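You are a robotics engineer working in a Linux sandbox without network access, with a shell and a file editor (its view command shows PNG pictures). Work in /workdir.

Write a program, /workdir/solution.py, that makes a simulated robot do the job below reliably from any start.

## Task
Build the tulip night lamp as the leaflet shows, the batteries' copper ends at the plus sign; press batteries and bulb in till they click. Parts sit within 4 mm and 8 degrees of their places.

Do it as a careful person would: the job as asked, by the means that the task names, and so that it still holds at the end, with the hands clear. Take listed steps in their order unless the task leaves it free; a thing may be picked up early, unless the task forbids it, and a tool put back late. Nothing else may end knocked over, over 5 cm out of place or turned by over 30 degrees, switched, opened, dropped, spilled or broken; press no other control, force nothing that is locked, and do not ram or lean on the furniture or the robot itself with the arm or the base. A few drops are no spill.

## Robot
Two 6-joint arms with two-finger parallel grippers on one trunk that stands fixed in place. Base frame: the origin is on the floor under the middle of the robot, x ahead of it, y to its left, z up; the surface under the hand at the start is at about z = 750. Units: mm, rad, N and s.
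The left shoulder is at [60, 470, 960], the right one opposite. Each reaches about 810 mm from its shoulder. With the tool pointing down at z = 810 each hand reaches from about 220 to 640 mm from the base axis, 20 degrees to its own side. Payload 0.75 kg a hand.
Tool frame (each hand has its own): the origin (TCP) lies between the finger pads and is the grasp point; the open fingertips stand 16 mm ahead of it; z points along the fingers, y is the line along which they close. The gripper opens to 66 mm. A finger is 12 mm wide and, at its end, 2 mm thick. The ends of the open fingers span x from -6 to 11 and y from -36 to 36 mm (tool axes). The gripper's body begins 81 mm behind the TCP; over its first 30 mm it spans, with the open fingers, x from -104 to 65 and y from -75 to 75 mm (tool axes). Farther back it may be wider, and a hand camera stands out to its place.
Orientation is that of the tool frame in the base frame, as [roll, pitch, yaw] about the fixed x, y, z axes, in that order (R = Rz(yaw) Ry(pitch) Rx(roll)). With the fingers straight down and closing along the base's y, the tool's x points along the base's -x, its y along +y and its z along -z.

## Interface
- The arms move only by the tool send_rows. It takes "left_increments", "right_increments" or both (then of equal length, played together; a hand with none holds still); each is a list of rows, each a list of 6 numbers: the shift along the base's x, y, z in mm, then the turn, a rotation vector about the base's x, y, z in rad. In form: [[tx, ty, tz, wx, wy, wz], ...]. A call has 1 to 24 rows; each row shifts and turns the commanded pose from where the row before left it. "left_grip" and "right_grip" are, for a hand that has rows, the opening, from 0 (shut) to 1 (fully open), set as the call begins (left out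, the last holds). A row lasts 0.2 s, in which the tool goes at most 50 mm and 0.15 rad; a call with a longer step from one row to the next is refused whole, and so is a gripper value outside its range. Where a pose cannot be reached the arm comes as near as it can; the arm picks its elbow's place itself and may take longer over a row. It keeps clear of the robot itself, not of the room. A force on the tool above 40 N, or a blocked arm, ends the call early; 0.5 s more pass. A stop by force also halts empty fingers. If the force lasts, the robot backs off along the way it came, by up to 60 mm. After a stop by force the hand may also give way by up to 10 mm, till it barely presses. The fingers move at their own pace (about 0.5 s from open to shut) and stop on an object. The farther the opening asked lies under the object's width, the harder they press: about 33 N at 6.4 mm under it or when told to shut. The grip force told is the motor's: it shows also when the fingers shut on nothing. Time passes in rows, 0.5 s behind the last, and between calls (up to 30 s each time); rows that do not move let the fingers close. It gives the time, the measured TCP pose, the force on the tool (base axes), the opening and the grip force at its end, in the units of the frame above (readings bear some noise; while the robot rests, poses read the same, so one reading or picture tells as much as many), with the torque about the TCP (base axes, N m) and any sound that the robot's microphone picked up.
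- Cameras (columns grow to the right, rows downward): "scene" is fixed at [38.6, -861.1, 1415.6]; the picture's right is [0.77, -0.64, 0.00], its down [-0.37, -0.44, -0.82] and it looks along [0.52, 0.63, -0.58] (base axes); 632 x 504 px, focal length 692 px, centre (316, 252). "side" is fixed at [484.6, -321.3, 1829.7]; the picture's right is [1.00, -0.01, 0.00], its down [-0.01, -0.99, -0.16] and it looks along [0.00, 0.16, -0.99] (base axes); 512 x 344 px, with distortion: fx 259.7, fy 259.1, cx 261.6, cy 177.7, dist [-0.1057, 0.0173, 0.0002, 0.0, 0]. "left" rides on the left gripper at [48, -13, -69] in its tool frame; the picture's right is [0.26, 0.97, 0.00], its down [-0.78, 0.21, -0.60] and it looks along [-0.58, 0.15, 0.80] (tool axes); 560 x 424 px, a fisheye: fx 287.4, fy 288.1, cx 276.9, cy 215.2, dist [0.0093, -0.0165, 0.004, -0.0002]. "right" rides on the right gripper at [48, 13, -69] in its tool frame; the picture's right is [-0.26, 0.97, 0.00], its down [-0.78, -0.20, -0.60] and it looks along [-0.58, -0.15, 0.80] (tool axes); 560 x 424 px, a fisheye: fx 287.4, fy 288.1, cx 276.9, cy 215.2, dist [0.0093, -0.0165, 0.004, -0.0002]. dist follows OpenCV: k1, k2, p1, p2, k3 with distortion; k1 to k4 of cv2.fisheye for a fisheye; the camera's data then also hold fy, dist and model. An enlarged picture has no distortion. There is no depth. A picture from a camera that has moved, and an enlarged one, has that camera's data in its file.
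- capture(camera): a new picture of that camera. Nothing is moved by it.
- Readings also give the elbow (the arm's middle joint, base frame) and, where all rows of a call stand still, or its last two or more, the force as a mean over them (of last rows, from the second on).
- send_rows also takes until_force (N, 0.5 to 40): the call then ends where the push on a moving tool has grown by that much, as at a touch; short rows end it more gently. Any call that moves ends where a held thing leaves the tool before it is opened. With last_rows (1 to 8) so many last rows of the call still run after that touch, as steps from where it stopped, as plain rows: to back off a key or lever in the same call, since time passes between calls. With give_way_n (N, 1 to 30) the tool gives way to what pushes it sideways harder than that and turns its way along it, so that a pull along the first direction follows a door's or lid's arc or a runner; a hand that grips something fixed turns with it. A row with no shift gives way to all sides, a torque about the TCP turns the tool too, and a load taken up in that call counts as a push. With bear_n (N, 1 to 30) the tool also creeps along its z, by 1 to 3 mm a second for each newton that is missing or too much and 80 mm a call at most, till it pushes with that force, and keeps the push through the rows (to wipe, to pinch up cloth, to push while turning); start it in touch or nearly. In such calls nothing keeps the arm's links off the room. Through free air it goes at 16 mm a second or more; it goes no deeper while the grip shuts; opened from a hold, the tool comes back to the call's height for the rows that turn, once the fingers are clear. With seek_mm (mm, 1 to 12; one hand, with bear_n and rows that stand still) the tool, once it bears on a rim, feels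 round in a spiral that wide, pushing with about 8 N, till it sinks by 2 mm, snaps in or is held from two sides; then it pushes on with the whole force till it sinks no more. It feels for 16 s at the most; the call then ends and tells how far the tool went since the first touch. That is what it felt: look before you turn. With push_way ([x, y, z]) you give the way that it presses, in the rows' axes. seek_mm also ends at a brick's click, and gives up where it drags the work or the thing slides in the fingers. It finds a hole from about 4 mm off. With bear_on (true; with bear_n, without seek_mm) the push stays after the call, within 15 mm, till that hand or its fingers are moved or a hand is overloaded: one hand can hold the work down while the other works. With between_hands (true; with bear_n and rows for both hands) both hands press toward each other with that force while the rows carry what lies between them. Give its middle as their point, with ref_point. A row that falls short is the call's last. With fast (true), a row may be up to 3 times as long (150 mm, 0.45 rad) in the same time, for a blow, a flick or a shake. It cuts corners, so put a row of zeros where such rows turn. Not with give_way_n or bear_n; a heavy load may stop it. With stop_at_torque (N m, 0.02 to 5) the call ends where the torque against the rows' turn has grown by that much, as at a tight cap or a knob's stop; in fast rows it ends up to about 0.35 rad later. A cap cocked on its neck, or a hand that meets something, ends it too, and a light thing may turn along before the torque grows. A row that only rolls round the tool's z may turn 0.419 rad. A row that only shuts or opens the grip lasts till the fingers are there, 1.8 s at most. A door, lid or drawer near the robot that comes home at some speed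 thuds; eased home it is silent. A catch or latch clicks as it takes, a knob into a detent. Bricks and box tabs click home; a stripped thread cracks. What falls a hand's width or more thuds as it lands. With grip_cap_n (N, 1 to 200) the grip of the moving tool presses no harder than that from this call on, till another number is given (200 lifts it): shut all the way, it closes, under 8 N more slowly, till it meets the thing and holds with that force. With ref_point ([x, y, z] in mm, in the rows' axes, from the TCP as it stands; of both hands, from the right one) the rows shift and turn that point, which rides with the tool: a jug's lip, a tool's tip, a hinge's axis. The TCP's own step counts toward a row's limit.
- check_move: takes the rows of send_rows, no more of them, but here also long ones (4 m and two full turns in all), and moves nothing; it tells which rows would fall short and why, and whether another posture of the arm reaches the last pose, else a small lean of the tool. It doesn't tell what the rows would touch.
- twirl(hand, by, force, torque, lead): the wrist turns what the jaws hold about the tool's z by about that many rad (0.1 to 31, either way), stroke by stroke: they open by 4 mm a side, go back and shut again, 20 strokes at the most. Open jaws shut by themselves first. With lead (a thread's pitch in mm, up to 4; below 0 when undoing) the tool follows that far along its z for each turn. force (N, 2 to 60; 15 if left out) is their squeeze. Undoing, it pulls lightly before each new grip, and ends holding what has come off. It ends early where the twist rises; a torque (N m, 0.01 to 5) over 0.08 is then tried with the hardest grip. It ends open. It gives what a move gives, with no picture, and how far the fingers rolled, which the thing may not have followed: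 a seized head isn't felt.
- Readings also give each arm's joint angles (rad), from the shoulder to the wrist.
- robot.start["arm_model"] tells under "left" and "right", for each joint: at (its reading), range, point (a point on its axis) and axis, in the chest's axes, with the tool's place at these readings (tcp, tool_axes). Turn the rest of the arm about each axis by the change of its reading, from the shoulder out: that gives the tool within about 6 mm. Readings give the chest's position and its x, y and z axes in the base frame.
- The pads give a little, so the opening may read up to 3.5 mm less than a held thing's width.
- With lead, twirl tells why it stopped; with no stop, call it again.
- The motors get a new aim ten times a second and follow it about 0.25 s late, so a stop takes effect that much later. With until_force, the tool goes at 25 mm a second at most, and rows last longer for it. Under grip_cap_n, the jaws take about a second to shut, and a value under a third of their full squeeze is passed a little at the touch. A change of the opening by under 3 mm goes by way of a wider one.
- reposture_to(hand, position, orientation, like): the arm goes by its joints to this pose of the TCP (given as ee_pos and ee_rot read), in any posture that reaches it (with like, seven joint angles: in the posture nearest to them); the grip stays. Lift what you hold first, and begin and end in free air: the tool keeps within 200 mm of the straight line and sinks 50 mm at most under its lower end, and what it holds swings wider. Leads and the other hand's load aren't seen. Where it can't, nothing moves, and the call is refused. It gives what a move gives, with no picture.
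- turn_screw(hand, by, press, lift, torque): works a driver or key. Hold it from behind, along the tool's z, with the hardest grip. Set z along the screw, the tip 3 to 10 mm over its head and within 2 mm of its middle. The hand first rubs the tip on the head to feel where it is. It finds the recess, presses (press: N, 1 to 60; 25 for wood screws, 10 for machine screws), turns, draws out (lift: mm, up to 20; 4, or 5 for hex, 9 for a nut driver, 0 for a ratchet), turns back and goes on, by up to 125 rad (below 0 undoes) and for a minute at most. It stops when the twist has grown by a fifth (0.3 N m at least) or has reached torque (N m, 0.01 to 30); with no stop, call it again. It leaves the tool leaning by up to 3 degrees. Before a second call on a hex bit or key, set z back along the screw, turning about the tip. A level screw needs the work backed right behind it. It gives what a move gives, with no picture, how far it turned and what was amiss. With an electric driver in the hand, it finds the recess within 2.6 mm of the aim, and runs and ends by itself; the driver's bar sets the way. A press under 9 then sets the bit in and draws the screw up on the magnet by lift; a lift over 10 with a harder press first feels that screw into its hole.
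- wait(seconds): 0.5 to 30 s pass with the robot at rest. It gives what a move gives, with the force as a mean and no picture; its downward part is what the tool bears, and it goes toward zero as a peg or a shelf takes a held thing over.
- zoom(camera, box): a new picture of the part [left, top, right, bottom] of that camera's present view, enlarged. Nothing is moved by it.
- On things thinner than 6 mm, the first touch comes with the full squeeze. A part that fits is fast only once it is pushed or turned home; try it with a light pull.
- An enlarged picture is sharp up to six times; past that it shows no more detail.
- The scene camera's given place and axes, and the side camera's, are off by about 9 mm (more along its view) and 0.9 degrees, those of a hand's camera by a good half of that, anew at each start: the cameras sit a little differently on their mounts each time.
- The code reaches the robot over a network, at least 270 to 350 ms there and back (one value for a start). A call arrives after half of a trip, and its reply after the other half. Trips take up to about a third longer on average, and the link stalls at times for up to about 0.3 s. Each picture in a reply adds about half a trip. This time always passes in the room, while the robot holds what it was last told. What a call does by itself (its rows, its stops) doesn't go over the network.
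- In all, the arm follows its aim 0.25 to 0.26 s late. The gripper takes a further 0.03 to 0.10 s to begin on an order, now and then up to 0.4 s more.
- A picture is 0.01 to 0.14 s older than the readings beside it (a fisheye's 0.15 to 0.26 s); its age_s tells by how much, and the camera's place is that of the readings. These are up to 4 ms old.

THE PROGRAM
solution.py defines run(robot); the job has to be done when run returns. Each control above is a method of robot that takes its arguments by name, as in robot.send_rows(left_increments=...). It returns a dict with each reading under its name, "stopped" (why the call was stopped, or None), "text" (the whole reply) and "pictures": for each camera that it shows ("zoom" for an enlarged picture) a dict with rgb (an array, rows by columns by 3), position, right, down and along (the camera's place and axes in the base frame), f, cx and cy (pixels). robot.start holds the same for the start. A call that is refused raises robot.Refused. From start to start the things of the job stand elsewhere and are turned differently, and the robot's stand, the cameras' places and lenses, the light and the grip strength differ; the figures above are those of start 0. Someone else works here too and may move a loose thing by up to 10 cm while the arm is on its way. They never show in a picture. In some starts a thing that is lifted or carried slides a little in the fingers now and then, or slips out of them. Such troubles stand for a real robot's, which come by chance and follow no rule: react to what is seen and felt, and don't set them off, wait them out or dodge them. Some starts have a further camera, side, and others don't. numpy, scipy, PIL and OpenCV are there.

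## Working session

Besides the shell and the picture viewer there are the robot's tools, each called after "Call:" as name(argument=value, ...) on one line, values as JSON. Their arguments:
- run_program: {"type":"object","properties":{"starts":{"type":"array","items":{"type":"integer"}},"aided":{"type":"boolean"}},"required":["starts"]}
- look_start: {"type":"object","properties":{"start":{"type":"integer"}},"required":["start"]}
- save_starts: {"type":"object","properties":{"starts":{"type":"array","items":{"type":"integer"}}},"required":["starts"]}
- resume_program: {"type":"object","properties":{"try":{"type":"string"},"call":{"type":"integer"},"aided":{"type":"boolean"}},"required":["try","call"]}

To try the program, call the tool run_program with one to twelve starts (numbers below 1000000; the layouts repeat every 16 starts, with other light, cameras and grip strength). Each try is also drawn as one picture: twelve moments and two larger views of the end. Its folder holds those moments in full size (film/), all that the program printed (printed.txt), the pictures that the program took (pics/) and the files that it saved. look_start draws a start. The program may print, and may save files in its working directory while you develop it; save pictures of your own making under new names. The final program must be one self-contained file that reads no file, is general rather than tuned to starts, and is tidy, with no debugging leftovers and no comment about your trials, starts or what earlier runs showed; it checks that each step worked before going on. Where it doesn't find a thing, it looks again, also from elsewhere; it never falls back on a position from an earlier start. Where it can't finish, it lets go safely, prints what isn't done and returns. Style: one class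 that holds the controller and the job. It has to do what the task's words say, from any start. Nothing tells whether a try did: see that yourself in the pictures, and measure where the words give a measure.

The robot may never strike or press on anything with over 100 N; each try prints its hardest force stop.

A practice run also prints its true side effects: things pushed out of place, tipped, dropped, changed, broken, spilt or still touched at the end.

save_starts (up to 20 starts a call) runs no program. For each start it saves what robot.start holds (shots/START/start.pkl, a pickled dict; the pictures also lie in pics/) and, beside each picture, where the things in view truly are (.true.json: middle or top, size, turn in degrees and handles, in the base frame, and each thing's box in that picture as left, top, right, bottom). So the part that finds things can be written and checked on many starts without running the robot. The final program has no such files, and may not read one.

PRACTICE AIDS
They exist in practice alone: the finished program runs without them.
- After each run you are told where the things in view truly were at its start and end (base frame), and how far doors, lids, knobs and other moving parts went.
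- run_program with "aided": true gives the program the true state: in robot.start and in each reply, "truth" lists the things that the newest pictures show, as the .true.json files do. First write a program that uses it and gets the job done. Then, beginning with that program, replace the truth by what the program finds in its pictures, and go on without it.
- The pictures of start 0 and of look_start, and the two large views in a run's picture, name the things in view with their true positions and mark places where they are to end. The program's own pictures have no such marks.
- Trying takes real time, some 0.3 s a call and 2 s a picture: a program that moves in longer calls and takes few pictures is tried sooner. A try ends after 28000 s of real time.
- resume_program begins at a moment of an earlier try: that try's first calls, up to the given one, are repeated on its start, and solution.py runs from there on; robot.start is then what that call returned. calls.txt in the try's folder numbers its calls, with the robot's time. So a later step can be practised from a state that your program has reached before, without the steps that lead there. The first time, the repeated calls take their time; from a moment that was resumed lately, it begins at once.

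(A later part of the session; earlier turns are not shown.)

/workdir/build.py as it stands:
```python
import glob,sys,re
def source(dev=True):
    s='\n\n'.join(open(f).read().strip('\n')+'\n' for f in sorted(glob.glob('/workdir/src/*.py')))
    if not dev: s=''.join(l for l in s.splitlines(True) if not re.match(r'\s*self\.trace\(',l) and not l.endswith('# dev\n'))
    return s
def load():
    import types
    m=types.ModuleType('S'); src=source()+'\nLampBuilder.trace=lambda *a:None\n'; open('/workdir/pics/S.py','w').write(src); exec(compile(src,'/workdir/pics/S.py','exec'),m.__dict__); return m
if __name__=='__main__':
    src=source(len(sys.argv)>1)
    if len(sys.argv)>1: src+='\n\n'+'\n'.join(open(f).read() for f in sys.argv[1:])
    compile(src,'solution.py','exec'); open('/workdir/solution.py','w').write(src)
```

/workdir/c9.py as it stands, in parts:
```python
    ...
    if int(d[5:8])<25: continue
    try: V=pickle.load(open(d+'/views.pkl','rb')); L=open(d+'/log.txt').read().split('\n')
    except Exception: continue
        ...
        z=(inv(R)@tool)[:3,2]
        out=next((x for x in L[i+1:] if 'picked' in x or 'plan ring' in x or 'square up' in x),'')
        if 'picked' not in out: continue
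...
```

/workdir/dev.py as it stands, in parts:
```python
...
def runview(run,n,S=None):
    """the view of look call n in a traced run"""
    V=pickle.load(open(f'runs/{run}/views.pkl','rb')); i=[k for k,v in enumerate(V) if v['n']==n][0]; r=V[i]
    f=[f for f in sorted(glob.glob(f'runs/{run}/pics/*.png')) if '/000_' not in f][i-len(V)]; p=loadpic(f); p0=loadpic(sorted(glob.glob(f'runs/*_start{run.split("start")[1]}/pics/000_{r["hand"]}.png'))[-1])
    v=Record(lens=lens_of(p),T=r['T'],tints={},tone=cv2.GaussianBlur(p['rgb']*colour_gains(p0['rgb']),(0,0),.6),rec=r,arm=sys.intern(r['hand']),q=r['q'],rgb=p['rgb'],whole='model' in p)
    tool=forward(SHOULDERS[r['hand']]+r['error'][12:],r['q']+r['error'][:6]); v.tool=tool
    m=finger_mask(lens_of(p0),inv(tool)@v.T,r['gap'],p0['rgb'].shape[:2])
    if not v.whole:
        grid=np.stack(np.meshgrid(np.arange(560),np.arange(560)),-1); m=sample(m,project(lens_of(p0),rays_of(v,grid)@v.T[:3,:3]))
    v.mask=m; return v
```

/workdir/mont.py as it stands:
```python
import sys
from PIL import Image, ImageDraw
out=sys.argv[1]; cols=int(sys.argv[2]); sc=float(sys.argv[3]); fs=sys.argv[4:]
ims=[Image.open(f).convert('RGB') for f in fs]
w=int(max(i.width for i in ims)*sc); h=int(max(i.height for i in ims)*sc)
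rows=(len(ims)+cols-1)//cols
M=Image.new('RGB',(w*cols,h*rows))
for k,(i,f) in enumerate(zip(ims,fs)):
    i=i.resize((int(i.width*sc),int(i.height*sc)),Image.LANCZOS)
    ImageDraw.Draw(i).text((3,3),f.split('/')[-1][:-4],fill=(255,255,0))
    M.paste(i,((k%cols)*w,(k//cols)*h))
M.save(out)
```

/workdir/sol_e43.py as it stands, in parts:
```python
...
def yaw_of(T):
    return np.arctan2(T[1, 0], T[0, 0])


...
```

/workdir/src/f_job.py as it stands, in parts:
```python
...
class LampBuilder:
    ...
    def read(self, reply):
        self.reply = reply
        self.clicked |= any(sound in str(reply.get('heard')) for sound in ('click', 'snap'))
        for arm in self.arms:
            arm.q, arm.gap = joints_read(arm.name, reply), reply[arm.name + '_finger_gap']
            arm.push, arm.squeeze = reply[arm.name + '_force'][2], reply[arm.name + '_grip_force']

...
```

Call:
run_program(starts=[252,253,254,255,256,257,258,259,260,261,262,263])

```text
start 252: the program ran to its end; ended at 854 s after 441 calls; force stops 0; side effects: none; picture: runs/041_start252/film.png
truly, at the start (base frame, mm): wooden lamp foot middle [478.0, -242.0, 771.0], turned -43.0 degrees; green moss deck middle [439.0, -491.0, 770.0], turned -1.0 degrees; pink chenille tulip middle [347.0, 82.0, 810.0], turned -80.0 degrees; pink chenille tulip middle [361.0, 9.0, 810.0], turned -80.0 degrees; pink chenille tulip middle [374.0, -65.0, 810.0], turned -80.0 degrees; clear dome middle [286.0, -589.0, 842.0], turned 75.0 degrees; pink bow ring middle [335.0, -176.0, 757.0], turned 162.0 degrees; teal battery middle [307.0, -61.0, 765.0], turned -164.0 degrees; teal battery middle [290.0, -343.0, 757.0], turned -134.0 degrees; plug-in bulb middle [333.0, -243.0,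 757.0], turned 68.0 degrees; tulip board middle [319.0, 1.0, 764.0], turned -80.0 degrees; dome board middle [355.0, -546.0, 754.0], turned -94.0 degrees; green floral tape roll middle [510.0, 245.0, 756.0], turned -90.0 degrees; tan rubber band middle [601.0, -651.0, 751.0]; white stamen bunch middle [649.0, -627.0, 757.0], turned -90.0 degrees; night lamp leaflet middle [725.0, -144.0, 926.0], turned -88.0 degrees
truly, at the end (base frame, mm): wooden lamp foot middle [478.0, -241.0, 771.0], turned -44.0 degrees; green moss deck middle [479.0, -241.0, 792.0], turned 76.0 degrees; pink chenille tulip middle [492.0, -223.0, 839.0], turned -113.0 degrees; pink chenille tulip middle [484.0, -256.0, 839.0], turned -113.0 degrees; pink chenille tulip middle [459.0, -232.0, 839.0], turned -155.0 degrees; clear dome middle [478.0, -241.0, 869.0], turned 132.0 degrees; pink bow ring middle [475.0, -244.0, 935.0], turned -45.0 degrees; teal battery middle [464.0, -256.0, 769.0], turned -44.0 degrees; teal battery middle [493.0, -226.0, 769.0], turned -45.0 degrees; plug-in bulb middle [479.0, -241.0, 814.0], turned -174.0 degrees; dome board middle [355.0, -546.0, 754.0], turned -94.0 degrees; spare glue stick middle [475.0, 370.0, 753.0], turned -86.0 degrees; pliers middle [548.0, 348.0, 758.0], turned -80.0 degrees; green floral tape roll middle [510.0, 245.0, 756.0], turned -90.0 degrees

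start 253: the program ran to its end; ended at 1148 s after 583 calls; force stops 0; side effects: none; picture: runs/041_start253/film.png
truly, at the start (base frame, mm): wooden lamp foot middle [438.0, -123.0, 771.0], turned -96.0 degrees; green moss deck middle [330.0, -308.0, 770.0], turned 140.0 degrees; pink chenille tulip middle [342.0, 237.0, 810.0], turned -87.0 degrees; pink chenille tulip middle [346.0, 162.0, 810.0], turned -87.0 degrees; pink chenille tulip middle [350.0, 87.0, 810.0], turned -87.0 degrees; clear dome middle [514.0, -315.0, 839.0], turned 177.0 degrees; pink bow ring middle [254.0, -22.0, 757.0], turned 13.0 degrees; teal battery middle [356.0, -15.0, 757.0], turned -37.0 degrees; teal battery middle [286.0, 211.0, 765.0], turned -163.0 degrees; plug-in bulb middle [397.0, 122.0, 761.0], turned -49.0 degrees; tulip board middle [303.0, 160.0, 764.0], turned -87.0 degrees; green floral tape roll middle [510.0, 395.0, 756.0], turned -90.0 degrees
truly, at the end (base frame, mm): wooden lamp foot middle [376.0, -129.0, 771.0], turned -96.0 degrees; green moss deck middle [376.0, -128.0, 792.0], turned 145.0 degrees; pink chenille tulip middle [392.0, -129.0, 839.0], turned 175.0 degrees; pink chenille tulip middle [366.0, -106.0, 839.0], turned -98.0 degrees; pink chenille tulip middle [367.0, -148.0, 839.0], turned -97.0 degrees; clear dome middle [377.0, -129.0, 869.0], turned -149.0 degrees; pink bow ring middle [373.0, -129.0, 935.0], turned -93.0 degrees; teal battery middle [397.0, -131.0, 769.0], turned -96.0 degrees; teal battery middle [355.0, -127.0, 769.0], turned -95.0 degrees; plug-in bulb middle [376.0, -128.0, 814.0], turned 63.0 degrees; dome board middle [386.0, -399.0, 754.0], turned -93.0 degrees; spare glue stick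 middle [475.0, 520.0, 753.0], turned -86.0 degrees; green floral tape roll middle [510.0, 395.0, 756.0], turned -90.0 degrees; pliers middle [548.0, 498.0, 758.0], turned -80.0 degrees; tulip board middle [303.0, 160.0, 764.0], turned -87.0 degrees

start 254: the program ran to its end; ended at 980 s after 510 calls; force stops 0; side effects: none; picture: runs/041_start254/film.png
truly, at the start (base frame, mm): wooden lamp foot middle [484.0, -58.0, 771.0], turned -87.0 degrees; green moss deck middle [416.0, -295.0, 770.0], turned 176.0 degrees; pink chenille tulip middle [415.0, 262.0, 810.0], turned -98.0 degrees; pink chenille tulip middle [404.0, 188.0, 810.0], turned -98.0 degrees; pink chenille tulip middle [393.0, 114.0, 810.0], turned -98.0 degrees; clear dome middle [391.0, -428.0, 842.0], turned 88.0 degrees; pink bow ring middle [554.0, 61.0, 757.0], turned -84.0 degrees; teal battery middle [393.0, 323.0, 762.0], turned 56.0 degrees; teal battery middle [323.0, -123.0, 757.0], turned -134.0 degrees; plug-in bulb middle [373.0, -193.0, 765.0], turned 55.0 degrees; tulip board middle [362.0, 194.0, 764.0], turned -98.0 degrees; dome board middle [436.0, -328.0, 754.0], turned -99.0 degrees; green floral tape roll middle [560.0, 445.0, 756.0], turned -90.0 degrees; night lamp leaflet middle [748.0, 60.0, 926.0], turned -91.0 degrees
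truly, at the end (base frame, mm): wooden lamp foot middle [484.0, -57.0, 771.0], turned -88.0 degrees; green moss deck middle [484.0, -56.0, 792.0], turned 154.0 degrees; pink chenille tulip middle [503.0, -59.0, 839.0], turned -162.0 degrees; pink chenille tulip middle [475.0, -43.0, 839.0], turned -150.0 degrees; pink chenille tulip middle [478.0, -77.0, 839.0], turned -102.0 degrees; clear dome middle [482.0, -57.0, 869.0], turned 140.0 degrees; pink bow ring middle [478.0, -58.0, 935.0], turned -88.0 degrees; teal battery middle [463.0, -58.0, 769.0], turned -87.0 degrees; teal battery middle [506.0, -56.0, 770.0], turned -88.0 degrees; plug-in bulb middle [484.0, -56.0, 814.0], turned 65.0 degrees; dome board middle [436.0, -328.0, 754.0], turned -99.0 degrees; tulip board middle [362.0, 193.0, 764.0], turned -98.0 degrees; green floral tape roll middle [560.0, 445.0, 756.0], turned -90.0 degrees; spare glue stick middle [525.0, 570.0, 753.0], turned -86.0 degrees
truly, parts that move: glue gun trigger turns from 0 (shut) to 22 (open) degrees: -0 at the start, -0 to -0 on the way, -0 at the end; glue gun switch turns from -12 (shut) to 12 (open) degrees: 12 at the start, 12 to 12 on the way, 12 at the end

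start 255: the program ran to its end; ended at 963 s after 485 calls; force stops 0; side effects: none; picture: runs/041_start255/film.png
truly, at the start (base frame, mm): wooden lamp foot middle [344.0, -154.0, 771.0], turned 89.0 degrees; green moss deck middle [403.0, -367.0, 770.0], turned -83.0 degrees; pink chenille tulip middle [428.0, 165.0, 810.0], turned -90.0 degrees; pink chenille tulip middle [428.0, 90.0, 810.0], turned -90.0 degrees; pink chenille tulip middle [428.0, 15.0, 810.0], turned -90.0 degrees; clear dome middle [373.0, -506.0, 842.0], turned 87.0 degrees; pink bow ring middle [519.0, -102.0, 757.0], turned -39.0 degrees; teal battery middle [522.0, 60.0, 757.0], turned 67.0 degrees; teal battery middle [445.0, 246.0, 757.0], turned -138.0 degrees; plug-in bulb middle [416.0, 251.0, 757.0], turned -67.0 degrees; tulip board middle [385.0, 90.0, 764.0], turned -90.0 degrees; dome board middle [413.0, -445.0, 754.0], turned -83.0 degrees; night lamp leaflet middle [727.0, -39.0, 926.0], turned -89.0 degrees
truly, at the end (base frame, mm): wooden lamp foot middle [344.0, -155.0, 771.0], turned 89.0 degrees; green moss deck middle [344.0, -154.0, 792.0], turned -31.0 degrees; pink chenille tulip middle [352.0, -134.0, 839.0], turned -159.0 degrees; pink chenille tulip middle [353.0, -168.0, 839.0], turned -70.0 degrees; pink chenille tulip middle [322.0, -157.0, 839.0], turned -124.0 degrees; clear dome middle [344.0, -155.0, 869.0], turned 151.0 degrees; pink bow ring middle [348.0, -156.0, 935.0], turned 82.0 degrees; teal battery middle [323.0, -154.0, 769.0], turned 89.0 degrees; teal battery middle [365.0, -155.0, 769.0], turned 89.0 degrees; plug-in bulb middle [344.0, -154.0, 814.0], turned 61.0 degrees; dome board middle [413.0, -445.0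, 754.0], turned -83.0 degrees; spare glue stick middle [525.0, 470.0, 753.0], turned -86.0 degrees; green floral tape roll middle [560.0, 345.0, 756.0], turned -90.0 degrees; pliers middle [598.0, 448.0, 758.0], turned -80.0 degrees

start 256: the program ran to its end; ended at 1012 s after 516 calls; force stops 0; side effects: none; picture: runs/041_start256/film.png
truly, at the start (base frame, mm): wooden lamp foot middle [574.0, -199.0, 771.0], turned -176.0 degrees; green moss deck middle [432.0, -387.0, 770.0], turned -43.0 degrees; pink chenille tulip middle [469.0, 109.0, 810.0], turned -85.0 degrees; pink chenille tulip middle [476.0, 34.0, 810.0], turned -85.0 degrees; pink chenille tulip middle [483.0, -40.0, 810.0], turned -85.0 degrees; clear dome middle [485.0, -574.0, 842.0], turned -80.0 degrees; pink bow ring middle [578.0, -63.0, 757.0], turned 49.0 degrees; teal battery middle [376.0, 168.0, 757.0], turned 165.0 degrees; teal battery middle [416.0, -211.0, 757.0], turned 26.0 degrees; plug-in bulb middle [341.0, -239.0, 757.0], turned 136.0 degrees; tulip board middle [434.0, 30.0, 764.0], turned -85.0 degrees; dome board middle [476.0, -487.0, 754.0], turned -91.0 degrees; green floral tape roll middle [610.0, 295.0, 756.0], turned -90.0 degrees
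truly, at the end (base frame, mm): wooden lamp foot middle [574.0, -199.0, 771.0], turned -176.0 degrees; green moss deck middle [574.0, -198.0, 792.0], turned -56.0 degrees; pink chenille tulip middle [590.0, -183.0, 839.0], turned -89.0 degrees; pink chenille tulip middle [576.0, -214.0, 839.0], turned -98.0 degrees; pink chenille tulip middle [558.0, -189.0, 839.0], turned -151.0 degrees; clear dome middle [573.0, -198.0, 869.0], turned -54.0 degrees; pink bow ring middle [573.0, -194.0, 935.0], turned -175.0 degrees; teal battery middle [572.0, -178.0, 770.0], turned -177.0 degrees; teal battery middle [575.0, -220.0, 769.0], turned -177.0 degrees; plug-in bulb middle [574.0, -198.0, 814.0], turned -175.0 degrees; dome board middle [476.0, -487.0, 754.0], turned -91.0 degrees; spare glue stick middle [575.0, 420.0, 753.0], turned -86.0 degrees
truly, parts that move: glue gun switch turns from -12 (shut) to 12 (open) degrees: 12 at the start, 12 to 12 on the way, 12 at the end; glue gun trigger turns from 0 (shut) to 22 (open) degrees: -0 at the start, -0 to -0 on the way, -0 at the end

start 257: the program ran to its end; ended at 996 s after 527 calls; force stops 0; side effects: none; picture: runs/041_start257/film.png
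truly, at the start (base frame, mm): wooden lamp foot middle [492.0, -62.0, 771.0], turned 180.0 degrees; green moss deck middle [331.0, -147.0, 770.0], turned -23.0 degrees; pink chenille tulip middle [378.0, 215.0, 810.0], turned -90.0 degrees; pink chenille tulip middle [378.0, 140.0, 810.0], turned -90.0 degrees; pink chenille tulip middle [378.0, 65.0, 810.0], turned -90.0 degrees; clear dome middle [395.0, -330.0, 842.0], turned 0.0 degrees; pink bow ring middle [330.0, -39.0, 757.0], turned -3.0 degrees; teal battery middle [255.0, 229.0, 765.0], turned -150.0 degrees; teal battery middle [228.0, 53.0, 757.0], turned 73.0 degrees; plug-in bulb middle [392.0, 315.0, 757.0], turned -56.0 degrees; dome board middle [315.0, -268.0, 754.0], turned -89.0 degrees; tulip board middle [335.0, 140.0, 764.0], turned -90.0 degrees; night lamp leaflet middle [710.0, 15.0, 926.0], turned -90.0 degrees; green floral tape roll middle [510.0, 395.0, 756.0], turned -90.0 degrees
truly, at the end (base frame, mm): wooden lamp foot middle [492.0, -61.0, 771.0], turned -180.0 degrees; green moss deck middle [491.0, -61.0, 792.0], turned -59.0 degrees; pink chenille tulip middle [512.0, -53.0, 839.0], turned 175.0 degrees; pink chenille tulip middle [477.0, -48.0, 839.0], turned -128.0 degrees; pink chenille tulip middle [494.0, -78.0, 839.0], turned -84.0 degrees; clear dome middle [490.0, -60.0, 869.0], turned -2.0 degrees; pink bow ring middle [491.0, -56.0, 935.0], turned 180.0 degrees; teal battery middle [492.0, -40.0, 770.0], turned 179.0 degrees; teal battery middle [492.0, -82.0, 769.0], turned 180.0 degrees; plug-in bulb middle [491.0, -61.0, 814.0], turned 2.0 degrees; dome board middle [315.0, -267.0, 754.0], turned -89.0 degrees; spare glue stick middle [475.0, 520.0, 753.0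], turned -86.0 degrees; green floral tape roll middle [510.0, 395.0, 756.0], turned -90.0 degrees; pliers middle [548.0, 498.0, 758.0], turned -80.0 degrees; tulip board middle [336.0, 141.0, 764.0], turned -89.0 degrees

start 258: the program ran to its end; ended at 1021 s after 502 calls; force stops 0; side effects: none; picture: runs/041_start258/film.png
truly, at the start (base frame, mm): wooden lamp foot middle [489.0, -175.0, 771.0], turned -88.0 degrees; green moss deck middle [461.0, -371.0, 770.0], turned -113.0 degrees; pink chenille tulip middle [462.0, 117.0, 810.0], turned -87.0 degrees; pink chenille tulip middle [466.0, 42.0, 810.0], turned -87.0 degrees; pink chenille tulip middle [469.0, -33.0, 810.0], turned -87.0 degrees; clear dome middle [452.0, -523.0, 842.0], turned 63.0 degrees; pink bow ring middle [356.0, -162.0, 757.0], turned 1.0 degrees; teal battery middle [411.0, 173.0, 762.0], turned -102.0 degrees; teal battery middle [412.0, 242.0, 757.0], turned -13.0 degrees; plug-in bulb middle [589.0, -319.0, 757.0], turned 134.0 degrees; tulip board middle [423.0, 40.0, 764.0], turned -87.0 degrees
truly, at the end (base frame, mm): wooden lamp foot middle [489.0, -174.0, 771.0], turned -88.0 degrees; green moss deck middle [490.0, -173.0, 792.0], turned -87.0 degrees; pink chenille tulip middle [506.0, -172.0, 839.0], turned -87.0 degrees; pink chenille tulip middle [476.0, -159.0, 839.0], turned -157.0 degrees; pink chenille tulip middle [482.0, -195.0, 839.0], turned -61.0 degrees; clear dome middle [491.0, -174.0, 869.0], turned 101.0 degrees; pink bow ring middle [487.0, -174.0, 935.0], turned -88.0 degrees; teal battery middle [510.0, -173.0, 769.0], turned -87.0 degrees; teal battery middle [468.0, -175.0, 769.0], turned -89.0 degrees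; plug-in bulb middle [490.0, -173.0, 814.0], turned 89.0 degrees; dome board middle [451.0, -431.0, 754.0], turned -97.0 degrees; spare glue stick middle [575.0, 420.0, 753.0], turned -86.0 degrees

start 259: the program ran to its end; ended at 929 s after 465 calls; force stops 0; side effects: none; picture: runs/041_start259/film.png
truly, at the start (base frame, mm): wooden lamp foot middle [314.0, -198.0, 771.0], turned 130.0 degrees; green moss deck middle [379.0, -483.0, 770.0], turned -87.0 degrees; pink chenille tulip middle [365.0, 118.0, 810.0], turned -94.0 degrees; pink chenille tulip middle [360.0, 43.0, 810.0], turned -94.0 degrees; pink chenille tulip middle [355.0, -32.0, 810.0], turned -94.0 degrees; clear dome middle [539.0, -327.0, 834.0], turned -15.0 degrees; pink bow ring middle [504.0, -23.0, 757.0], turned 175.0 degrees; teal battery middle [444.0, -209.0, 757.0], turned 63.0 degrees; teal battery middle [390.0, 197.0, 757.0], turned 118.0 degrees; plug-in bulb middle [297.0, 10.0, 765.0], turned -7.0 degrees; tulip board middle [317.0, 46.0, 764.0], turned -94.0 degrees; green floral tape roll middle [510.0, 295.0, 756.0], turned -90.0 degrees; spare glue stick middle [475.0, 420.0, 753.0], turned -86.0 degrees; night lamp leaflet middle [710.0, -85.0, 926.0], turned -90.0 degrees; pliers middle [548.0, 398.0, 758.0], turned -80.0 degrees; dome board middle [374.0, -490.0, 754.0], turned -99.0 degrees
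truly, at the end (base frame, mm): wooden lamp foot middle [314.0, -198.0, 771.0], turned 130.0 degrees; green moss deck middle [313.0, -198.0, 792.0], turned 15.0 degrees; pink chenille tulip middle [306.0, -175.0, 839.0], turned -75.0 degrees; pink chenille tulip middle [328.0, -201.0, 839.0], turned -65.0 degrees; pink chenille tulip middle [299.0, -208.0, 839.0], turned -93.0 degrees; clear dome middle [316.0, -199.0, 869.0], turned 16.0 degrees; pink bow ring middle [319.0, -196.0, 935.0], turned 129.0 degrees; teal battery middle [298.0, -211.0, 769.0], turned 130.0 degrees; teal battery middle [330.0, -184.0, 770.0], turned 130.0 degrees; plug-in bulb middle [313.0, -198.0, 814.0], turned -128.0 degrees; dome board middle [374.0, -490.0, 754.0], turned -99.0 degrees; spare glue stick middle [475.0, 420.0, 753.0], turned -86.0 degrees; pliers middle [548.0, 398.0, 758.0], turned -80.0 degrees; green floral tape roll middle [510.0, 295.0, 756.0], turned -90.0 degrees

start 260: the program ran to its end; ended at 1001 s after 517 calls; force stops 0; side effects: none; picture: runs/041_start260/film.png
truly, at the start (base frame, mm): wooden lamp foot middle [292.0, -141.0, 771.0], turned -162.0 degrees; green moss deck middle [282.0, -330.0, 770.0], turned 128.0 degrees; pink chenille tulip middle [356.0, 172.0, 810.0], turned -87.0 degrees; pink chenille tulip middle [360.0, 97.0, 810.0], turned -87.0 degrees; pink chenille tulip middle [364.0, 22.0, 810.0], turned -87.0 degrees; clear dome middle [300.0, -516.0, 842.0], turned -6.0 degrees; pink bow ring middle [480.0, -158.0, 757.0], turned -94.0 degrees; teal battery middle [271.0, 212.0, 765.0], turned 58.0 degrees; teal battery middle [418.0, 81.0, 762.0], turned -11.0 degrees; plug-in bulb middle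 [286.0, 154.0, 765.0], turned 4.0 degrees; tulip board middle [318.0, 95.0, 764.0], turned -87.0 degrees; dome board middle [317.0, -404.0, 754.0], turned -92.0 degrees; green floral tape roll middle [510.0, 345.0, 756.0], turned -90.0 degrees; night lamp leaflet middle [741.0, -47.0, 926.0], turned -89.0 degrees; pink pipe cleaner flower middle [608.0, 180.0, 769.0], turned -84.0 degrees
truly, at the end (base frame, mm): wooden lamp foot middle [292.0, -140.0, 771.0], turned -163.0 degrees; green moss deck middle [293.0, -140.0, 792.0], turned -164.0 degrees; pink chenille tulip middle [309.0, -122.0, 839.0], turned -154.0 degrees; pink chenille tulip middle [269.0, -135.0, 839.0], turned -117.0 degrees; pink chenille tulip middle [295.0, -157.0, 839.0], turned -47.0 degrees; clear dome middle [292.0, -141.0, 869.0], turned 59.0 degrees; pink bow ring middle [291.0, -136.0, 935.0], turned -166.0 degrees; teal battery middle [286.0, -120.0, 770.0], turned -163.0 degrees; teal battery middle [298.0, -160.0, 769.0], turned -163.0 degrees; plug-in bulb middle [293.0, -140.0, 814.0], turned -36.0 degrees; dome board middle [317.0, -404.0, 754.0], turned -92.0 degrees; spare glue stick middle [475.0, 470.0, 753.0], turned -86.0 degrees; green floral tape roll middle [510.0, 345.0, 756.0], turned -90.0 degrees; pliers middle [548.0, 448.0, 758.0], turned -80.0 degrees

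start 261: the program ran to its end; ended at 1074 s after 563 calls; force stops 0; side effects: none; picture: runs/041_start261/film.png
truly, at the start (base frame, mm): wooden lamp foot middle [482.0, -217.0, 771.0], turned 79.0 degrees; green moss deck middle [416.0, -392.0, 770.0], turned 18.0 degrees; pink chenille tulip middle [343.0, 150.0, 810.0], turned -83.0 degrees; pink chenille tulip middle [353.0, 76.0, 810.0], turned -83.0 degrees; pink chenille tulip middle [363.0, 1.0, 810.0], turned -83.0 degrees; clear dome middle [460.0, -567.0, 841.0], turned -18.0 degrees; pink bow ring middle [286.0, -292.0, 757.0], turned -31.0 degrees; teal battery middle [251.0, -169.0, 757.0], turned -81.0 degrees; teal battery middle [412.0, 69.0, 762.0], turned 10.0 degrees; plug-in bulb middle [276.0, 160.0, 765.0], turned 87.0 degrees; tulip board middle [311.0, 70.0, 764.0], turned -83.0 degrees; dome board middle [357.0, -475.0, 754.0], turned -88.0 degrees; green floral tape roll middle [510.0, 295.0, 756.0], turned -90.0 degrees; night lamp leaflet middle [721.0, -102.0, 926.0], turned -89.0 degrees; lilac pipe cleaner middle [762.0, -314.0, 778.0]; spare glue stick middle [475.0, 420.0, 753.0], turned -86.0 degrees
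truly, at the end (base frame, mm): wooden lamp foot middle [471.0, -213.0, 771.0], turned 77.0 degrees; green moss deck middle [472.0, -213.0, 792.0], turned 77.0 degrees; pink chenille tulip middle [484.0, -194.0, 839.0], turned -97.0 degrees; pink chenille tulip middle [477.0, -227.0, 839.0], turned -85.0 degrees; pink chenille tulip middle [456.0, -205.0, 839.0], turned -146.0 degrees; clear dome middle [470.0, -213.0, 869.0], turned 22.0 degrees; pink bow ring middle [475.0, -213.0, 935.0], turned 83.0 degrees; teal battery middle [451.0, -209.0, 769.0], turned 78.0 degrees; teal battery middle [492.0, -218.0, 769.0], turned 78.0 degrees; plug-in bulb middle [472.0, -213.0, 814.0], turned 43.0 degrees; dome board middle [357.0, -475.0, 754.0], turned -88.0 degrees; spare glue stick middle [475.0, 420.0, 753.0], turned -86.0 degrees; pliers middle [548.0, 398.0, 758.0], turned -80.0 degrees; green floral tape roll middle [510.0, 295.0, 756.0], turned -90.0 degrees
truly, parts that move: glue gun trigger turns from 0 (shut) to 22 (open) degrees: -0 at the start, -0 to -0 on the way, -0 at the end

start 262: the program ran to its end; ended at 1043 s after 547 calls; force stops 0; side effects: none; picture: runs/041_start262/film.png
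truly, at the start (base frame, mm): wooden lamp foot middle [566.0, -191.0, 771.0], turned -90.0 degrees; green moss deck middle [591.0, -358.0, 767.0], turned -29.0 degrees; pink chenille tulip middle [440.0, 96.0, 810.0], turned -86.0 degrees; pink chenille tulip middle [446.0, 22.0, 810.0], turned -86.0 degrees; pink chenille tulip middle [451.0, -53.0, 810.0], turned -86.0 degrees; clear dome middle [397.0, -516.0, 842.0], turned -95.0 degrees; pink bow ring middle [417.0, -152.0, 757.0], turned 142.0 degrees; teal battery middle [582.0, -17.0, 757.0], turned -71.0 degrees; teal battery middle [423.0, 227.0, 757.0], turned -47.0 degrees; plug-in bulb middle [399.0, 13.0, 765.0], turned -12.0 degrees; tulip board middle [403.0, 19.0, 764.0], turned -86.0 degrees; dome board middle [465.0, -449.0, 754.0], turned -89.0 degrees; green floral tape roll middle [610.0, 295.0, 756.0], turned -90.0 degrees
truly, at the end (base frame, mm): wooden lamp foot middle [564.0, -191.0, 771.0], turned -90.0 degrees; green moss deck middle [564.0, -190.0, 792.0], turned 30.0 degrees; pink chenille tulip middle [582.0, -186.0, 839.0], turned -95.0 degrees; pink chenille tulip middle [552.0, -176.0, 839.0], turned -127.0 degrees; pink chenille tulip middle [557.0, -211.0, 839.0], turned -88.0 degrees; clear dome middle [564.0, -191.0, 869.0], turned -81.0 degrees; pink bow ring middle [560.0, -191.0, 935.0], turned -89.0 degrees; teal battery middle [585.0, -191.0, 769.0], turned -89.0 degrees; teal battery middle [543.0, -191.0, 769.0], turned -89.0 degrees; plug-in bulb middle [564.0, -190.0, 814.0], turned 38.0 degrees; dome board middle [465.0, -449.0, 754.0], turned -89.0 degrees; spare glue stick middle [575.0, 420.0, 753.0], turned -86.0 degrees
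truly, parts that move: glue gun switch turns from -12 (shut) to 12 (open) degrees: 12 at the start, 12 to 12 on the way, 12 at the end

start 263: the program ran to its end; ended at 815 s after 439 calls; force stops 0; side effects: none; picture: runs/041_start263/film.png
truly, at the start (base frame, mm): wooden lamp foot middle [495.0, -137.0, 771.0], turned -180.0 degrees; green moss deck middle [327.0, -336.0, 770.0], turned -157.0 degrees; pink chenille tulip middle [340.0, 116.0, 810.0], turned -91.0 degrees; pink chenille tulip middle [339.0, 41.0, 810.0], turned -91.0 degrees; pink chenille tulip middle [338.0, -34.0, 810.0], turned -91.0 degrees; clear dome middle [545.0, -305.0, 834.0], turned 91.0 degrees; pink bow ring middle [344.0, -136.0, 757.0], turned 0.0 degrees; teal battery middle [281.0, -6.0, 765.0], turned -91.0 degrees; teal battery middle [384.0, 307.0, 757.0], turned -145.0 degrees; plug-in bulb middle [355.0, -227.0, 761.0], turned 13.0 degrees; tulip board middle [297.0, 41.0, 764.0], turned -91.0 degrees; green floral tape roll middle [510.0, 345.0, 756.0], turned -90.0 degrees; dome board middle [334.0, -389.0, 754.0], turned -96.0 degrees
truly, at the end (base frame, mm): wooden lamp foot middle [494.0, -137.0, 771.0], turned -179.0 degrees; green moss deck middle [495.0, -136.0, 792.0], turned -59.0 degrees; pink chenille tulip middle [512.0, -121.0, 839.0], turned -111.0 degrees; pink chenille tulip middle [479.0, -122.0, 839.0], turned -103.0 degrees; pink chenille tulip middle [492.0, -158.0, 839.0], turned -69.0 degrees; clear dome middle [494.0, -134.0, 869.0], turned 110.0 degrees; pink bow ring middle [494.0, -130.0, 935.0], turned 178.0 degrees; teal battery middle [495.0, -158.0, 769.0], turned -180.0 degrees; teal battery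 middle [494.0, -115.0, 769.0], turned 180.0 degrees; plug-in bulb middle [495.0, -136.0, 814.0], turned 71.0 degrees; dome board middle [334.0, -389.0, 754.0], turned -96.0 degrees; spare glue stick middle [475.0, 470.0, 753.0], turned -86.0 degrees; green floral tape roll middle [510.0, 345.0, 756.0], turned -90.0 degrees; pliers middle [548.0, 448.0, 758.0], turned -80.0 degrees
```

```bash
cd /workdir; cat > t_yaw.py <<'E'
from dev import *
import re
rows=[]
for d in sorted(glob.glob('runs/03[0-8]_start*')):
    try: V=pickle.load(open(d+'/views.pkl','rb')); L=open(d+'/log.txt').read()
    except Exception: continue
    if 'install ring' not in L or 'Traceback' in L: continue
    L=L[L.index('install ring'):]; v=V[-1]
    tr={t['name']:t for t in v['truth']}
    fy=[t['yaw'] for w in V for t in w['truth'] if t['name']=='wooden lamp foot']
    if 'pink bow ring' not in tr or not fy: continue
    fb=[np.degrees(yaw_of(T)) for k,T in v['things'] if k=='lamp'][0]; db=[np.degrees(yaw_of(T)) for k,T in v['things'] if k=='dome'][0]
    w=lambda a:(a+180)%360-180
    last=[l for l in L.split('\n') if 'fit track ring' in l][-1]; ch=re.findall(r'checked (\S+) (\S+) (\S+)',L)
    print(d[5:],'true %4.0f'%w(tr['pink bow ring']['yaw']-fy[-1]),'tilt',tr['pink bow ring'].get('tilt'),'foot err %4.1f dome err %4.1f'%(w(fb-fy[-1]),w(db-fy[-1])),last.split('ring')[1].split('vs')[0],ch[-1:] ,'SQ'*L.count('square up'))
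E
python3 t_yaw.py
```

```text
031_start108 true   -1 tilt 0 foot err  2.2 dome err  2.2  0.92 moved [ 0.2  0.1  1.   0.5 -0.  -2.2]  [('True', '1.06', '2.2')] 
031_start109 true    0 tilt 0 foot err  0.4 dome err  0.4  0.91 moved [ 0.9 -0.2  0.6  0.5  0.8 -0.9]  [('True', '1.11', '0.91')] 
031_start110 true   -1 tilt 0 foot err -0.2 dome err -0.2  0.86 moved [ 0.2  0.1  0.5  0.2  0.3 -0.3]  [('True', '0.53', '0.39')] 
031_start111 true   -2 tilt 0 foot err  0.4 dome err  0.4  0.93 moved [-0.7  0.1  0.4 -0.   0.1 -2.3]  [('True', '0.76', '2.29')] 
031_start112 true    1 tilt 0 foot err  0.4 dome err  0.4  0.79 moved [ 0.2 -0.3  0.6  1.  -1.   0.7]  [('True', '0.68', '1.39')] 
031_start113 true    1 tilt 0 foot err -0.8 dome err -0.8  0.85 moved [-0.  -0.3  1.1 -0.5 -0.2  1. ]  [('True', '1.19', '0.96')] 
031_start114 true    0 tilt 0 foot err -0.0 dome err -0.0  0.86 moved [ 0.2 -0.6  0.9 -1.1  1.  -0.1]  [('True', '1.07', '1.5')] 
031_start115 true    0 tilt 0 foot err  0.1 dome err  0.1  0.88 moved [-0.8 -0.6  1.5 -0.7  0.3 -1.1]  [('True', '1.76', '1.05')] 
031_start116 true   -4 tilt 0 foot err  1.3 dome err  1.3  0.90 moved [ 0.3 -0.6  0.6  0.6 -0.4 -4.6]  [('True', '0.95', '4.64')] 
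031_start117 true   -1 tilt 0 foot err -0.1 dome err -0.1  0.86 moved [ 0.   1.  -0.6  0.1 -0.6  0.9]  [('True', '0.89', '7.3')] SQSQ
031_start120 true    0 tilt 0 foot err  0.8 dome err  0.8  0.91 moved [-0.9 -0.5  1.2 -0.4  0.7 -1.8]  [('True', '1.53', '1.81')] 
034_start155 true    1 tilt 0 foot err -0.0 dome err -0.0  0.94 moved [0.  0.2 0.4 0.2 0.3 1.1]  [('True', '0.49', '1.12')] 
034_start156 true   -5 tilt 0 foot err  0.3 dome err  0.3  0.89 moved [ 0.5  0.4  0.4 -0.1 -0.2 -4.4]  [('True', '0.73', '4.39')] 
034_start157 true    0 tilt 0 foot err -1.1 dome err -1.1  0.82 moved [ 0.3 -0.1  0.8 -0.8  1.3  0.4]  [('True', '0.87', '1.56')] 
034_start158 true   -3 tilt 0 foot err -0.5 dome err -0.5  0.81 moved [-0.1 -0.4  0.7  0.3 -0.1 -2.6]  [('True', '0.81', '2.59')] 
034_start159 true    0 tilt 0 foot err -0.6 dome err -0.6  0.87 moved [-0.7  0.3 -0.3  0.4 -0.5  0.5]  [('True', '0.76', '5.67')] SQ
034_start160 true    1 tilt 0 foot err  0.0 dome err  0.0  0.88 moved [-0.4 -0.2  0.7  1.5  2.3  1.4]  [('True', '0.82', '2.73')] 
034_start161 true   -1 tilt 0 foot err -1.7 dome err -1.7  0.84 moved [ 0.  -0.9  1.3 -0.7 -0.   0.5]  [('True', '1.55', '0.74')] 
034_start162 true    0 tilt 0 foot err -0.1 dome err -0.1  0.85 moved [ 0.3 -0.4  0.8 -0.6  0.6 -0.5]  [('True', '0.93', '0.83')] 
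034_start163 true    0 tilt 0 foot err  0.4 dome err  0.4  0.86 moved [-0.5 -0.3  1.  -0.2  0.9 -1.3]  [('True', '1.19', '1.34')] 
034_start164 true    1 tilt 0 foot err  0.5 dome err  0.5  0.90 moved [ 0.  -0.2  0.7  1.1  0.5  1.5]  [('True', '0.78', '1.5')] 
034_start168 true    3 tilt 0 foot err -0.2 dome err -0.2  0.88 moved [-0.7 -0.3  1.2 -0.1  1.   2.6]  [('True', '1.43', '2.65')] 
034_start170 true    3 tilt 0 foot err  2.6 dome err  2.6  0.94 moved [ 0.2 -0.   0.8  0.7  0.5 -0.1]  [('True', '0.78', '0.82')] 
036_start181 true    4 tilt 0 foot err -1.1 dome err -1.1  0.89 moved [-0.7  0.4 -0.3  0.1 -0.2  0. ]  [] 
037_start193 true    0 tilt 0 foot err -0.6 dome err -0.6  0.79 moved [-0.1 -0.  -0.4  1.  -0.   0.2]  [('True', '1.6', '6.11')] SQ
037_start195 true    2 tilt 0 foot err  0.7 dome err  0.7  0.90 moved [ 0.   0.   0.9 -0.8  0.1  0.9]  [('True', '0.87', '0.9')] 
037_start197 true    0 tilt 0 foot err  0.1 dome err  0.1  0.94 moved [-0.2  0.   0.9 -0.2  0.5 -0.6]  [('True', '0.93', '0.56')] 
037_start198 true    4 tilt 0 foot err -0.1 dome err -0.1  0.81 moved [-0.4 -0.5 -0.6 -0.2 -0.2 -0.1]  [] 
037_start200 true    0 tilt 0 foot err  0.6 dome err  0.6  0.86 moved [-0.6 -0.3  1.  -0.5  0.8 -0.9]  [('True', '1.2', '0.9')] 
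037_start201 true   -2 tilt 0 foot err -1.0 dome err -1.0  0.85 moved [-0.2  0.1 -0.3 -0.1 -0.8  0.1]  [] 
037_start203 true   -1 tilt 0 foot err  0.2 dome err  0.2  0.91 moved [ 0.   0.7  0.   0.1  0.4 -1.1]  [('True', '0.7', '1.09')] 
037_start205 true   -3 tilt 0 foot err -0.5 dome err -0.5  0.91 moved [ 0.6 -0.1  0.4  0.1  0.2 -3.2]  [('True', '0.73', '3.17')] 
037_start206 true    3 tilt 0 foot err -0.4 dome err -0.4  0.90 moved [ 0.2  0.1  0.8  0.5 -0.2  2.6]  [('True', '0.85', '2.58')] 
037_start207 true    1 tilt 0 foot err  0.3 dome err  0.3  0.84 moved [-0.7  0.1  0.3 -0.1  0.5  0.5]  [('True', '0.75', '0.52')] 
037_start208 true   -1 tilt 0 foot err -0.4 dome err -0.4  0.86 moved [ 0.8  0.3 -0.1 -1.5 -2.4 -0.2]  [] SQ
038_start210 true    1 tilt 0 foot err  0.5 dome err  0.5  0.85 moved [ 0.2 -0.4  1.  -0.8  1.2 -0.3]  [('True', '1.07', '1.47')] 
038_start212 true   -2 tilt 0 foot err  1.0 dome err  1.0  0.88 moved [ 0.4  0.5 -0.1 -0.1  0.3 -0.2]  [] SQSQ
038_start214 true    0 tilt 0 foot err -1.3 dome err -1.3  0.92 moved [ 0.1  0.   0.8  0.3 -0.3  0.6]  [('True', '0.83', '0.65')] 
038_start215 true   -2 tilt 0 foot err -0.6 dome err -0.6  0.83 moved [ 0.1 -0.8 -0.6  0.3 -0.   0.2]  [] SQ
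038_start220 true   -2 tilt 0 foot err -0.3 dome err -0.3  0.90 moved [ 0.4  0.2  0.3  0.4 -0.1 -1. ]  [('True', '0.52', '0.99')] 
038_start222 true    2 tilt 0 foot err -0.1 dome err -0.1  0.84 moved [ 0.2 -0.5  0.9 -2.3  2.   2. ]  [('True', '1.1', '3.03')] 
038_start223 true   -1 tilt 0 foot err -0.2 dome err -0.2  0.84 moved [-0.5  0.2  0.6 -0.3  0.2 -1. ]  [('True', '0.78', '0.96')] 
038_start224 true    0 tilt 0 foot err -0.1 dome err -0.1  0.81 moved [ 0.2 -0.3  0.5  1.  -0.4 -0.5]  [('True', '0.61', '1.12')] 
038_start234 true   -2 tilt 0 foot err  0.7 dome err  0.7  0.93 moved [ 0.4  0.   0.8  0.1 -0.1 -3.1]  [('True', '0.93', '3.09')] 
038_start238 true    0 tilt 0 foot err -0.5 dome err -0.5  0.89 moved [-0.3 -1.3  1.1 -2.9  3.1  0.6]  [('True', '1.72', '4.25')] 
```

```bash
cd /workdir && python3 mont.py pics/m.png 8 0.32 $(ls runs/041_start255/pics/*.png | tail -8) $(ls runs/041_start261/pics/*.png | tail -8) $(for s in 252 253 254 256 257 258 259 260 262 263; do ls runs/041_start$s/pics/*.png | tail -1; done)
```

```text
(no output)
```

View /workdir/pics/m.png

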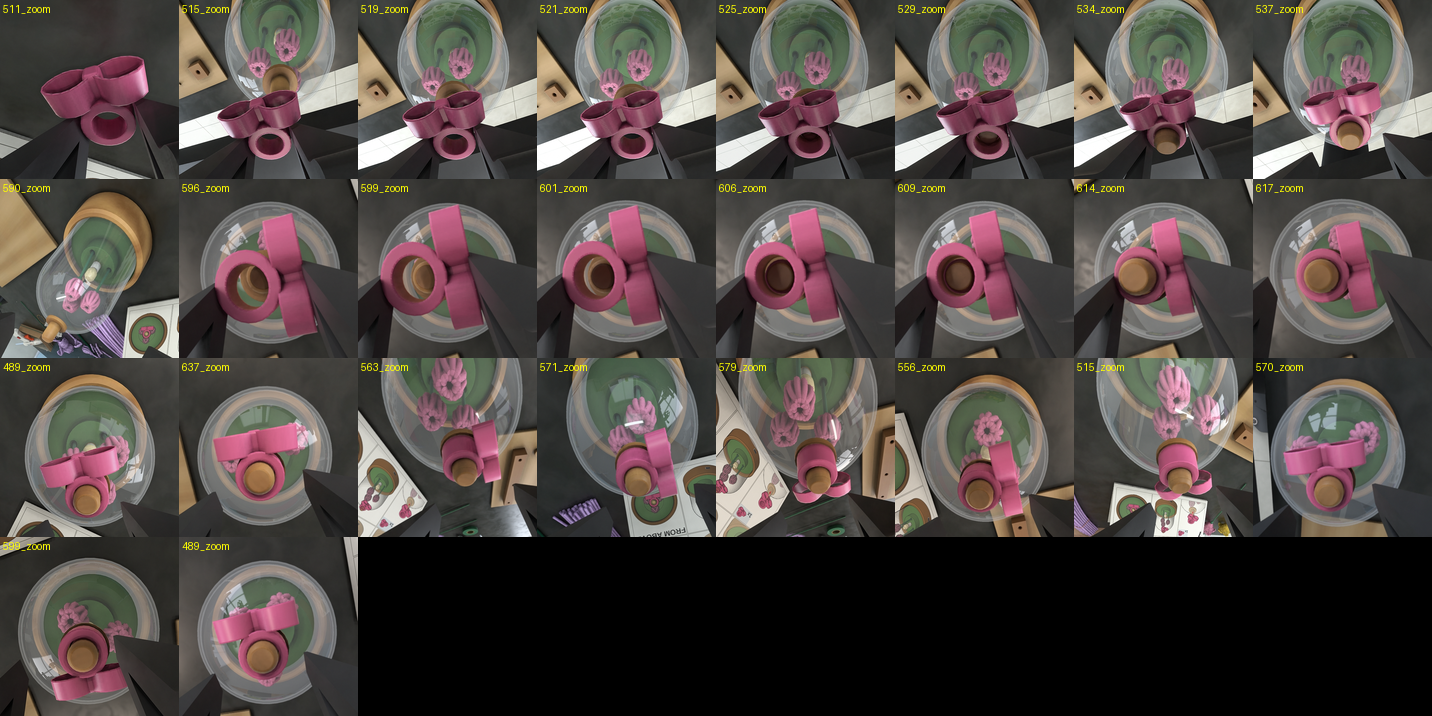

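```bash
cd /workdir && cmp solution.py runs/041_start252/solution.py && echo same; for s in $(seq 252 263); do echo -n "$s printed=$(wc -c < runs/041_start$s/printed.txt) late whole views: "; ls runs/041_start$s/pics | grep -E "_(left|right).png" | awk -F_ '$1>110{printf "%s ",$0}'; echo; done; python3 mont.py pics/m.png 10 0.25 $(ls runs/041_start261/pics/*.png | tail -30); head -24 solution.py; grep -n "#" solution.py | grep -v -- "-----"
```

```text
same
252 printed=0 late whole views: 441_right.png 
253 printed=0 late whole views: 178_left.png 
254 printed=0 late whole views: 
255 printed=0 late whole views: 187_left.png 
256 printed=0 late whole views: 
257 printed=0 late whole views: 
258 printed=0 late whole views: 120_right.png 
259 printed=0 late whole views: 
260 printed=0 late whole views: 435_right.png 
261 printed=0 late whole views: 521_right.png 524_right.png 
262 printed=0 late whole views: 468_right.png 474_right.png 
263 printed=0 late whole views: 
"""Builds the tulip night lamp: batteries, deck, bulb, tulips, dome and bow ring go onto the foot.

Each hand first calibrates its joints and camera on things of known shape. Every part is then found by
its colour, posed by fitting its outline, gripped, measured again in the hand and steered to its place.
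Lengths are in mm, angles in rad, and poses are 4 x 4 matrices in the base frame.
"""
from functools import lru_cache
from itertools import product
from types import SimpleNamespace as Record

import cv2
import numpy as np
from numpy.linalg import inv, norm
from scipy.linalg import block_diag
from scipy.ndimage import distance_transform_edt
from scipy.optimize import least_squares
from scipy.spatial import ConvexHull
from scipy.spatial.transform import Rotation

# ---------------------------------------------------------------- poses

X, Y, Z = np.eye(3)
DOWN = np.diag([-1., 1., -1.])
TABLE = 750.
```

View /workdir/pics/m.png

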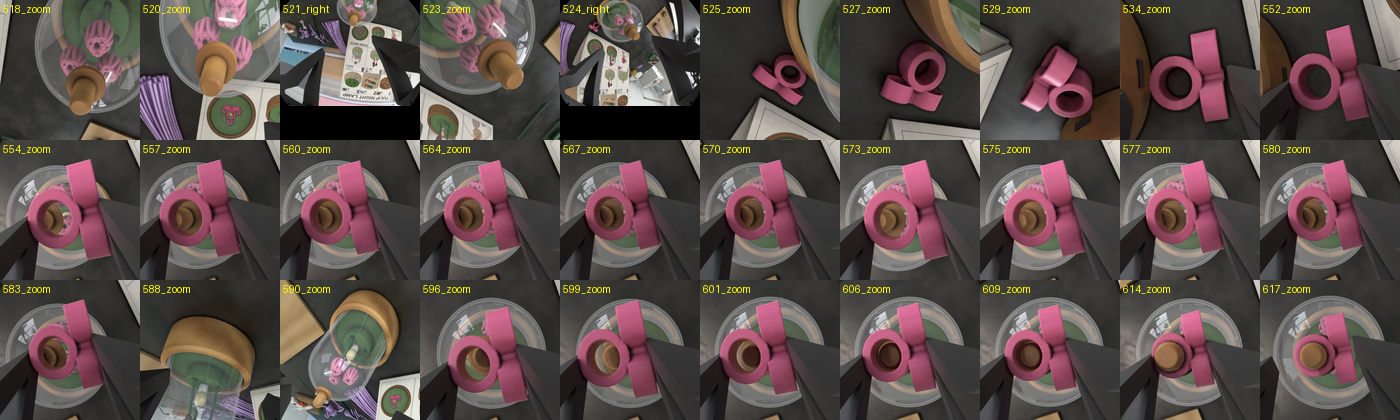

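View /workdir/runs/041_start253/film.png

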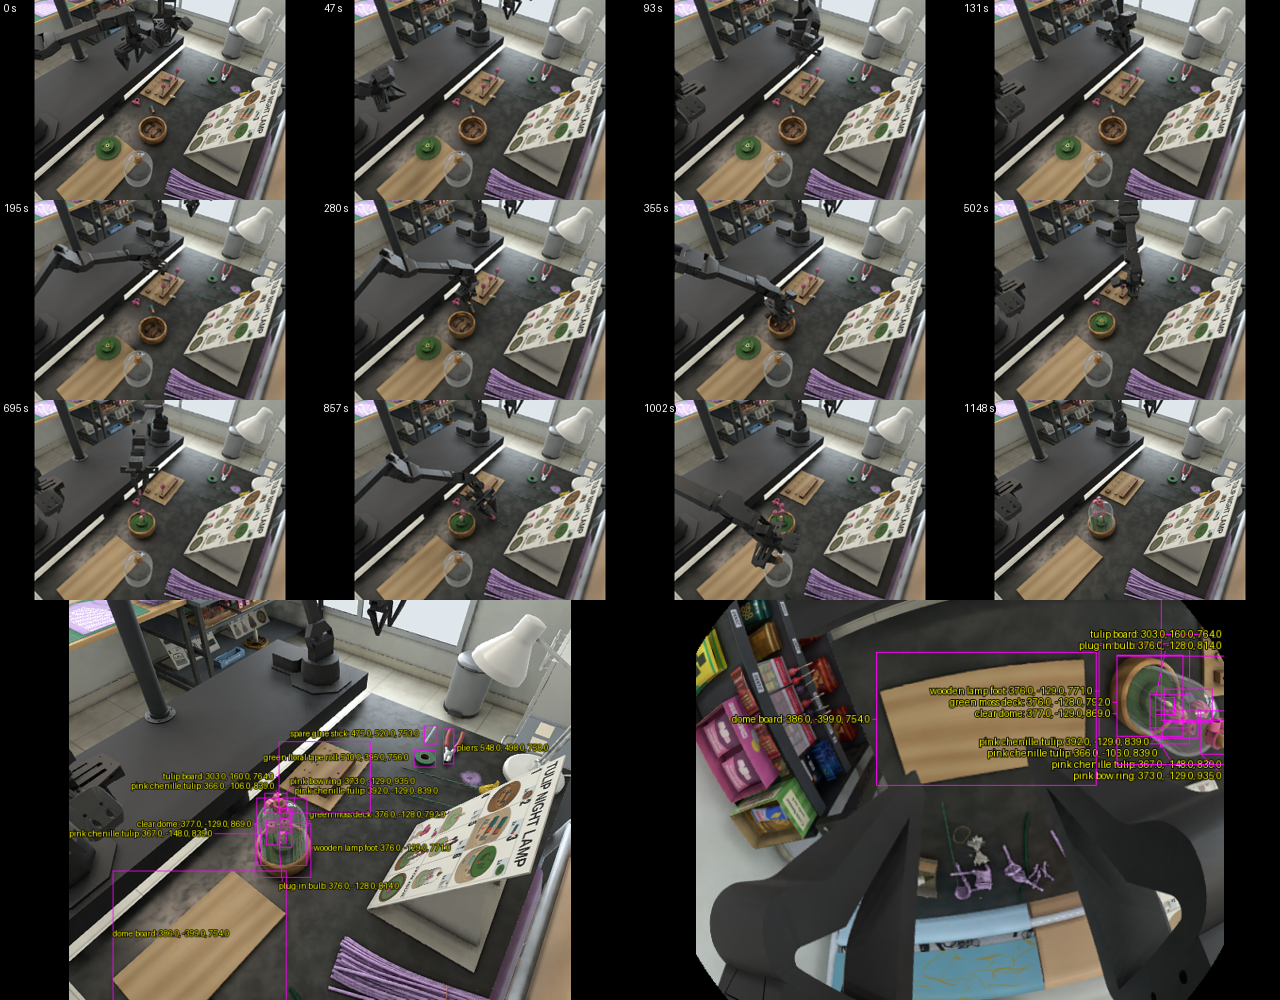

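```bash
cd /workdir && F=""; for e in 252:441 255:187 258:120 260:435 262:468 261:521; do s=${e%:*}; n=${e#*:}; F="$F $(ls runs/041_start$s/pics/*.png | grep -B6 -A3 "/${n}_")"; done; python3 mont.py pics/m.png 10 0.25 $F
```

```text
(no output)
```

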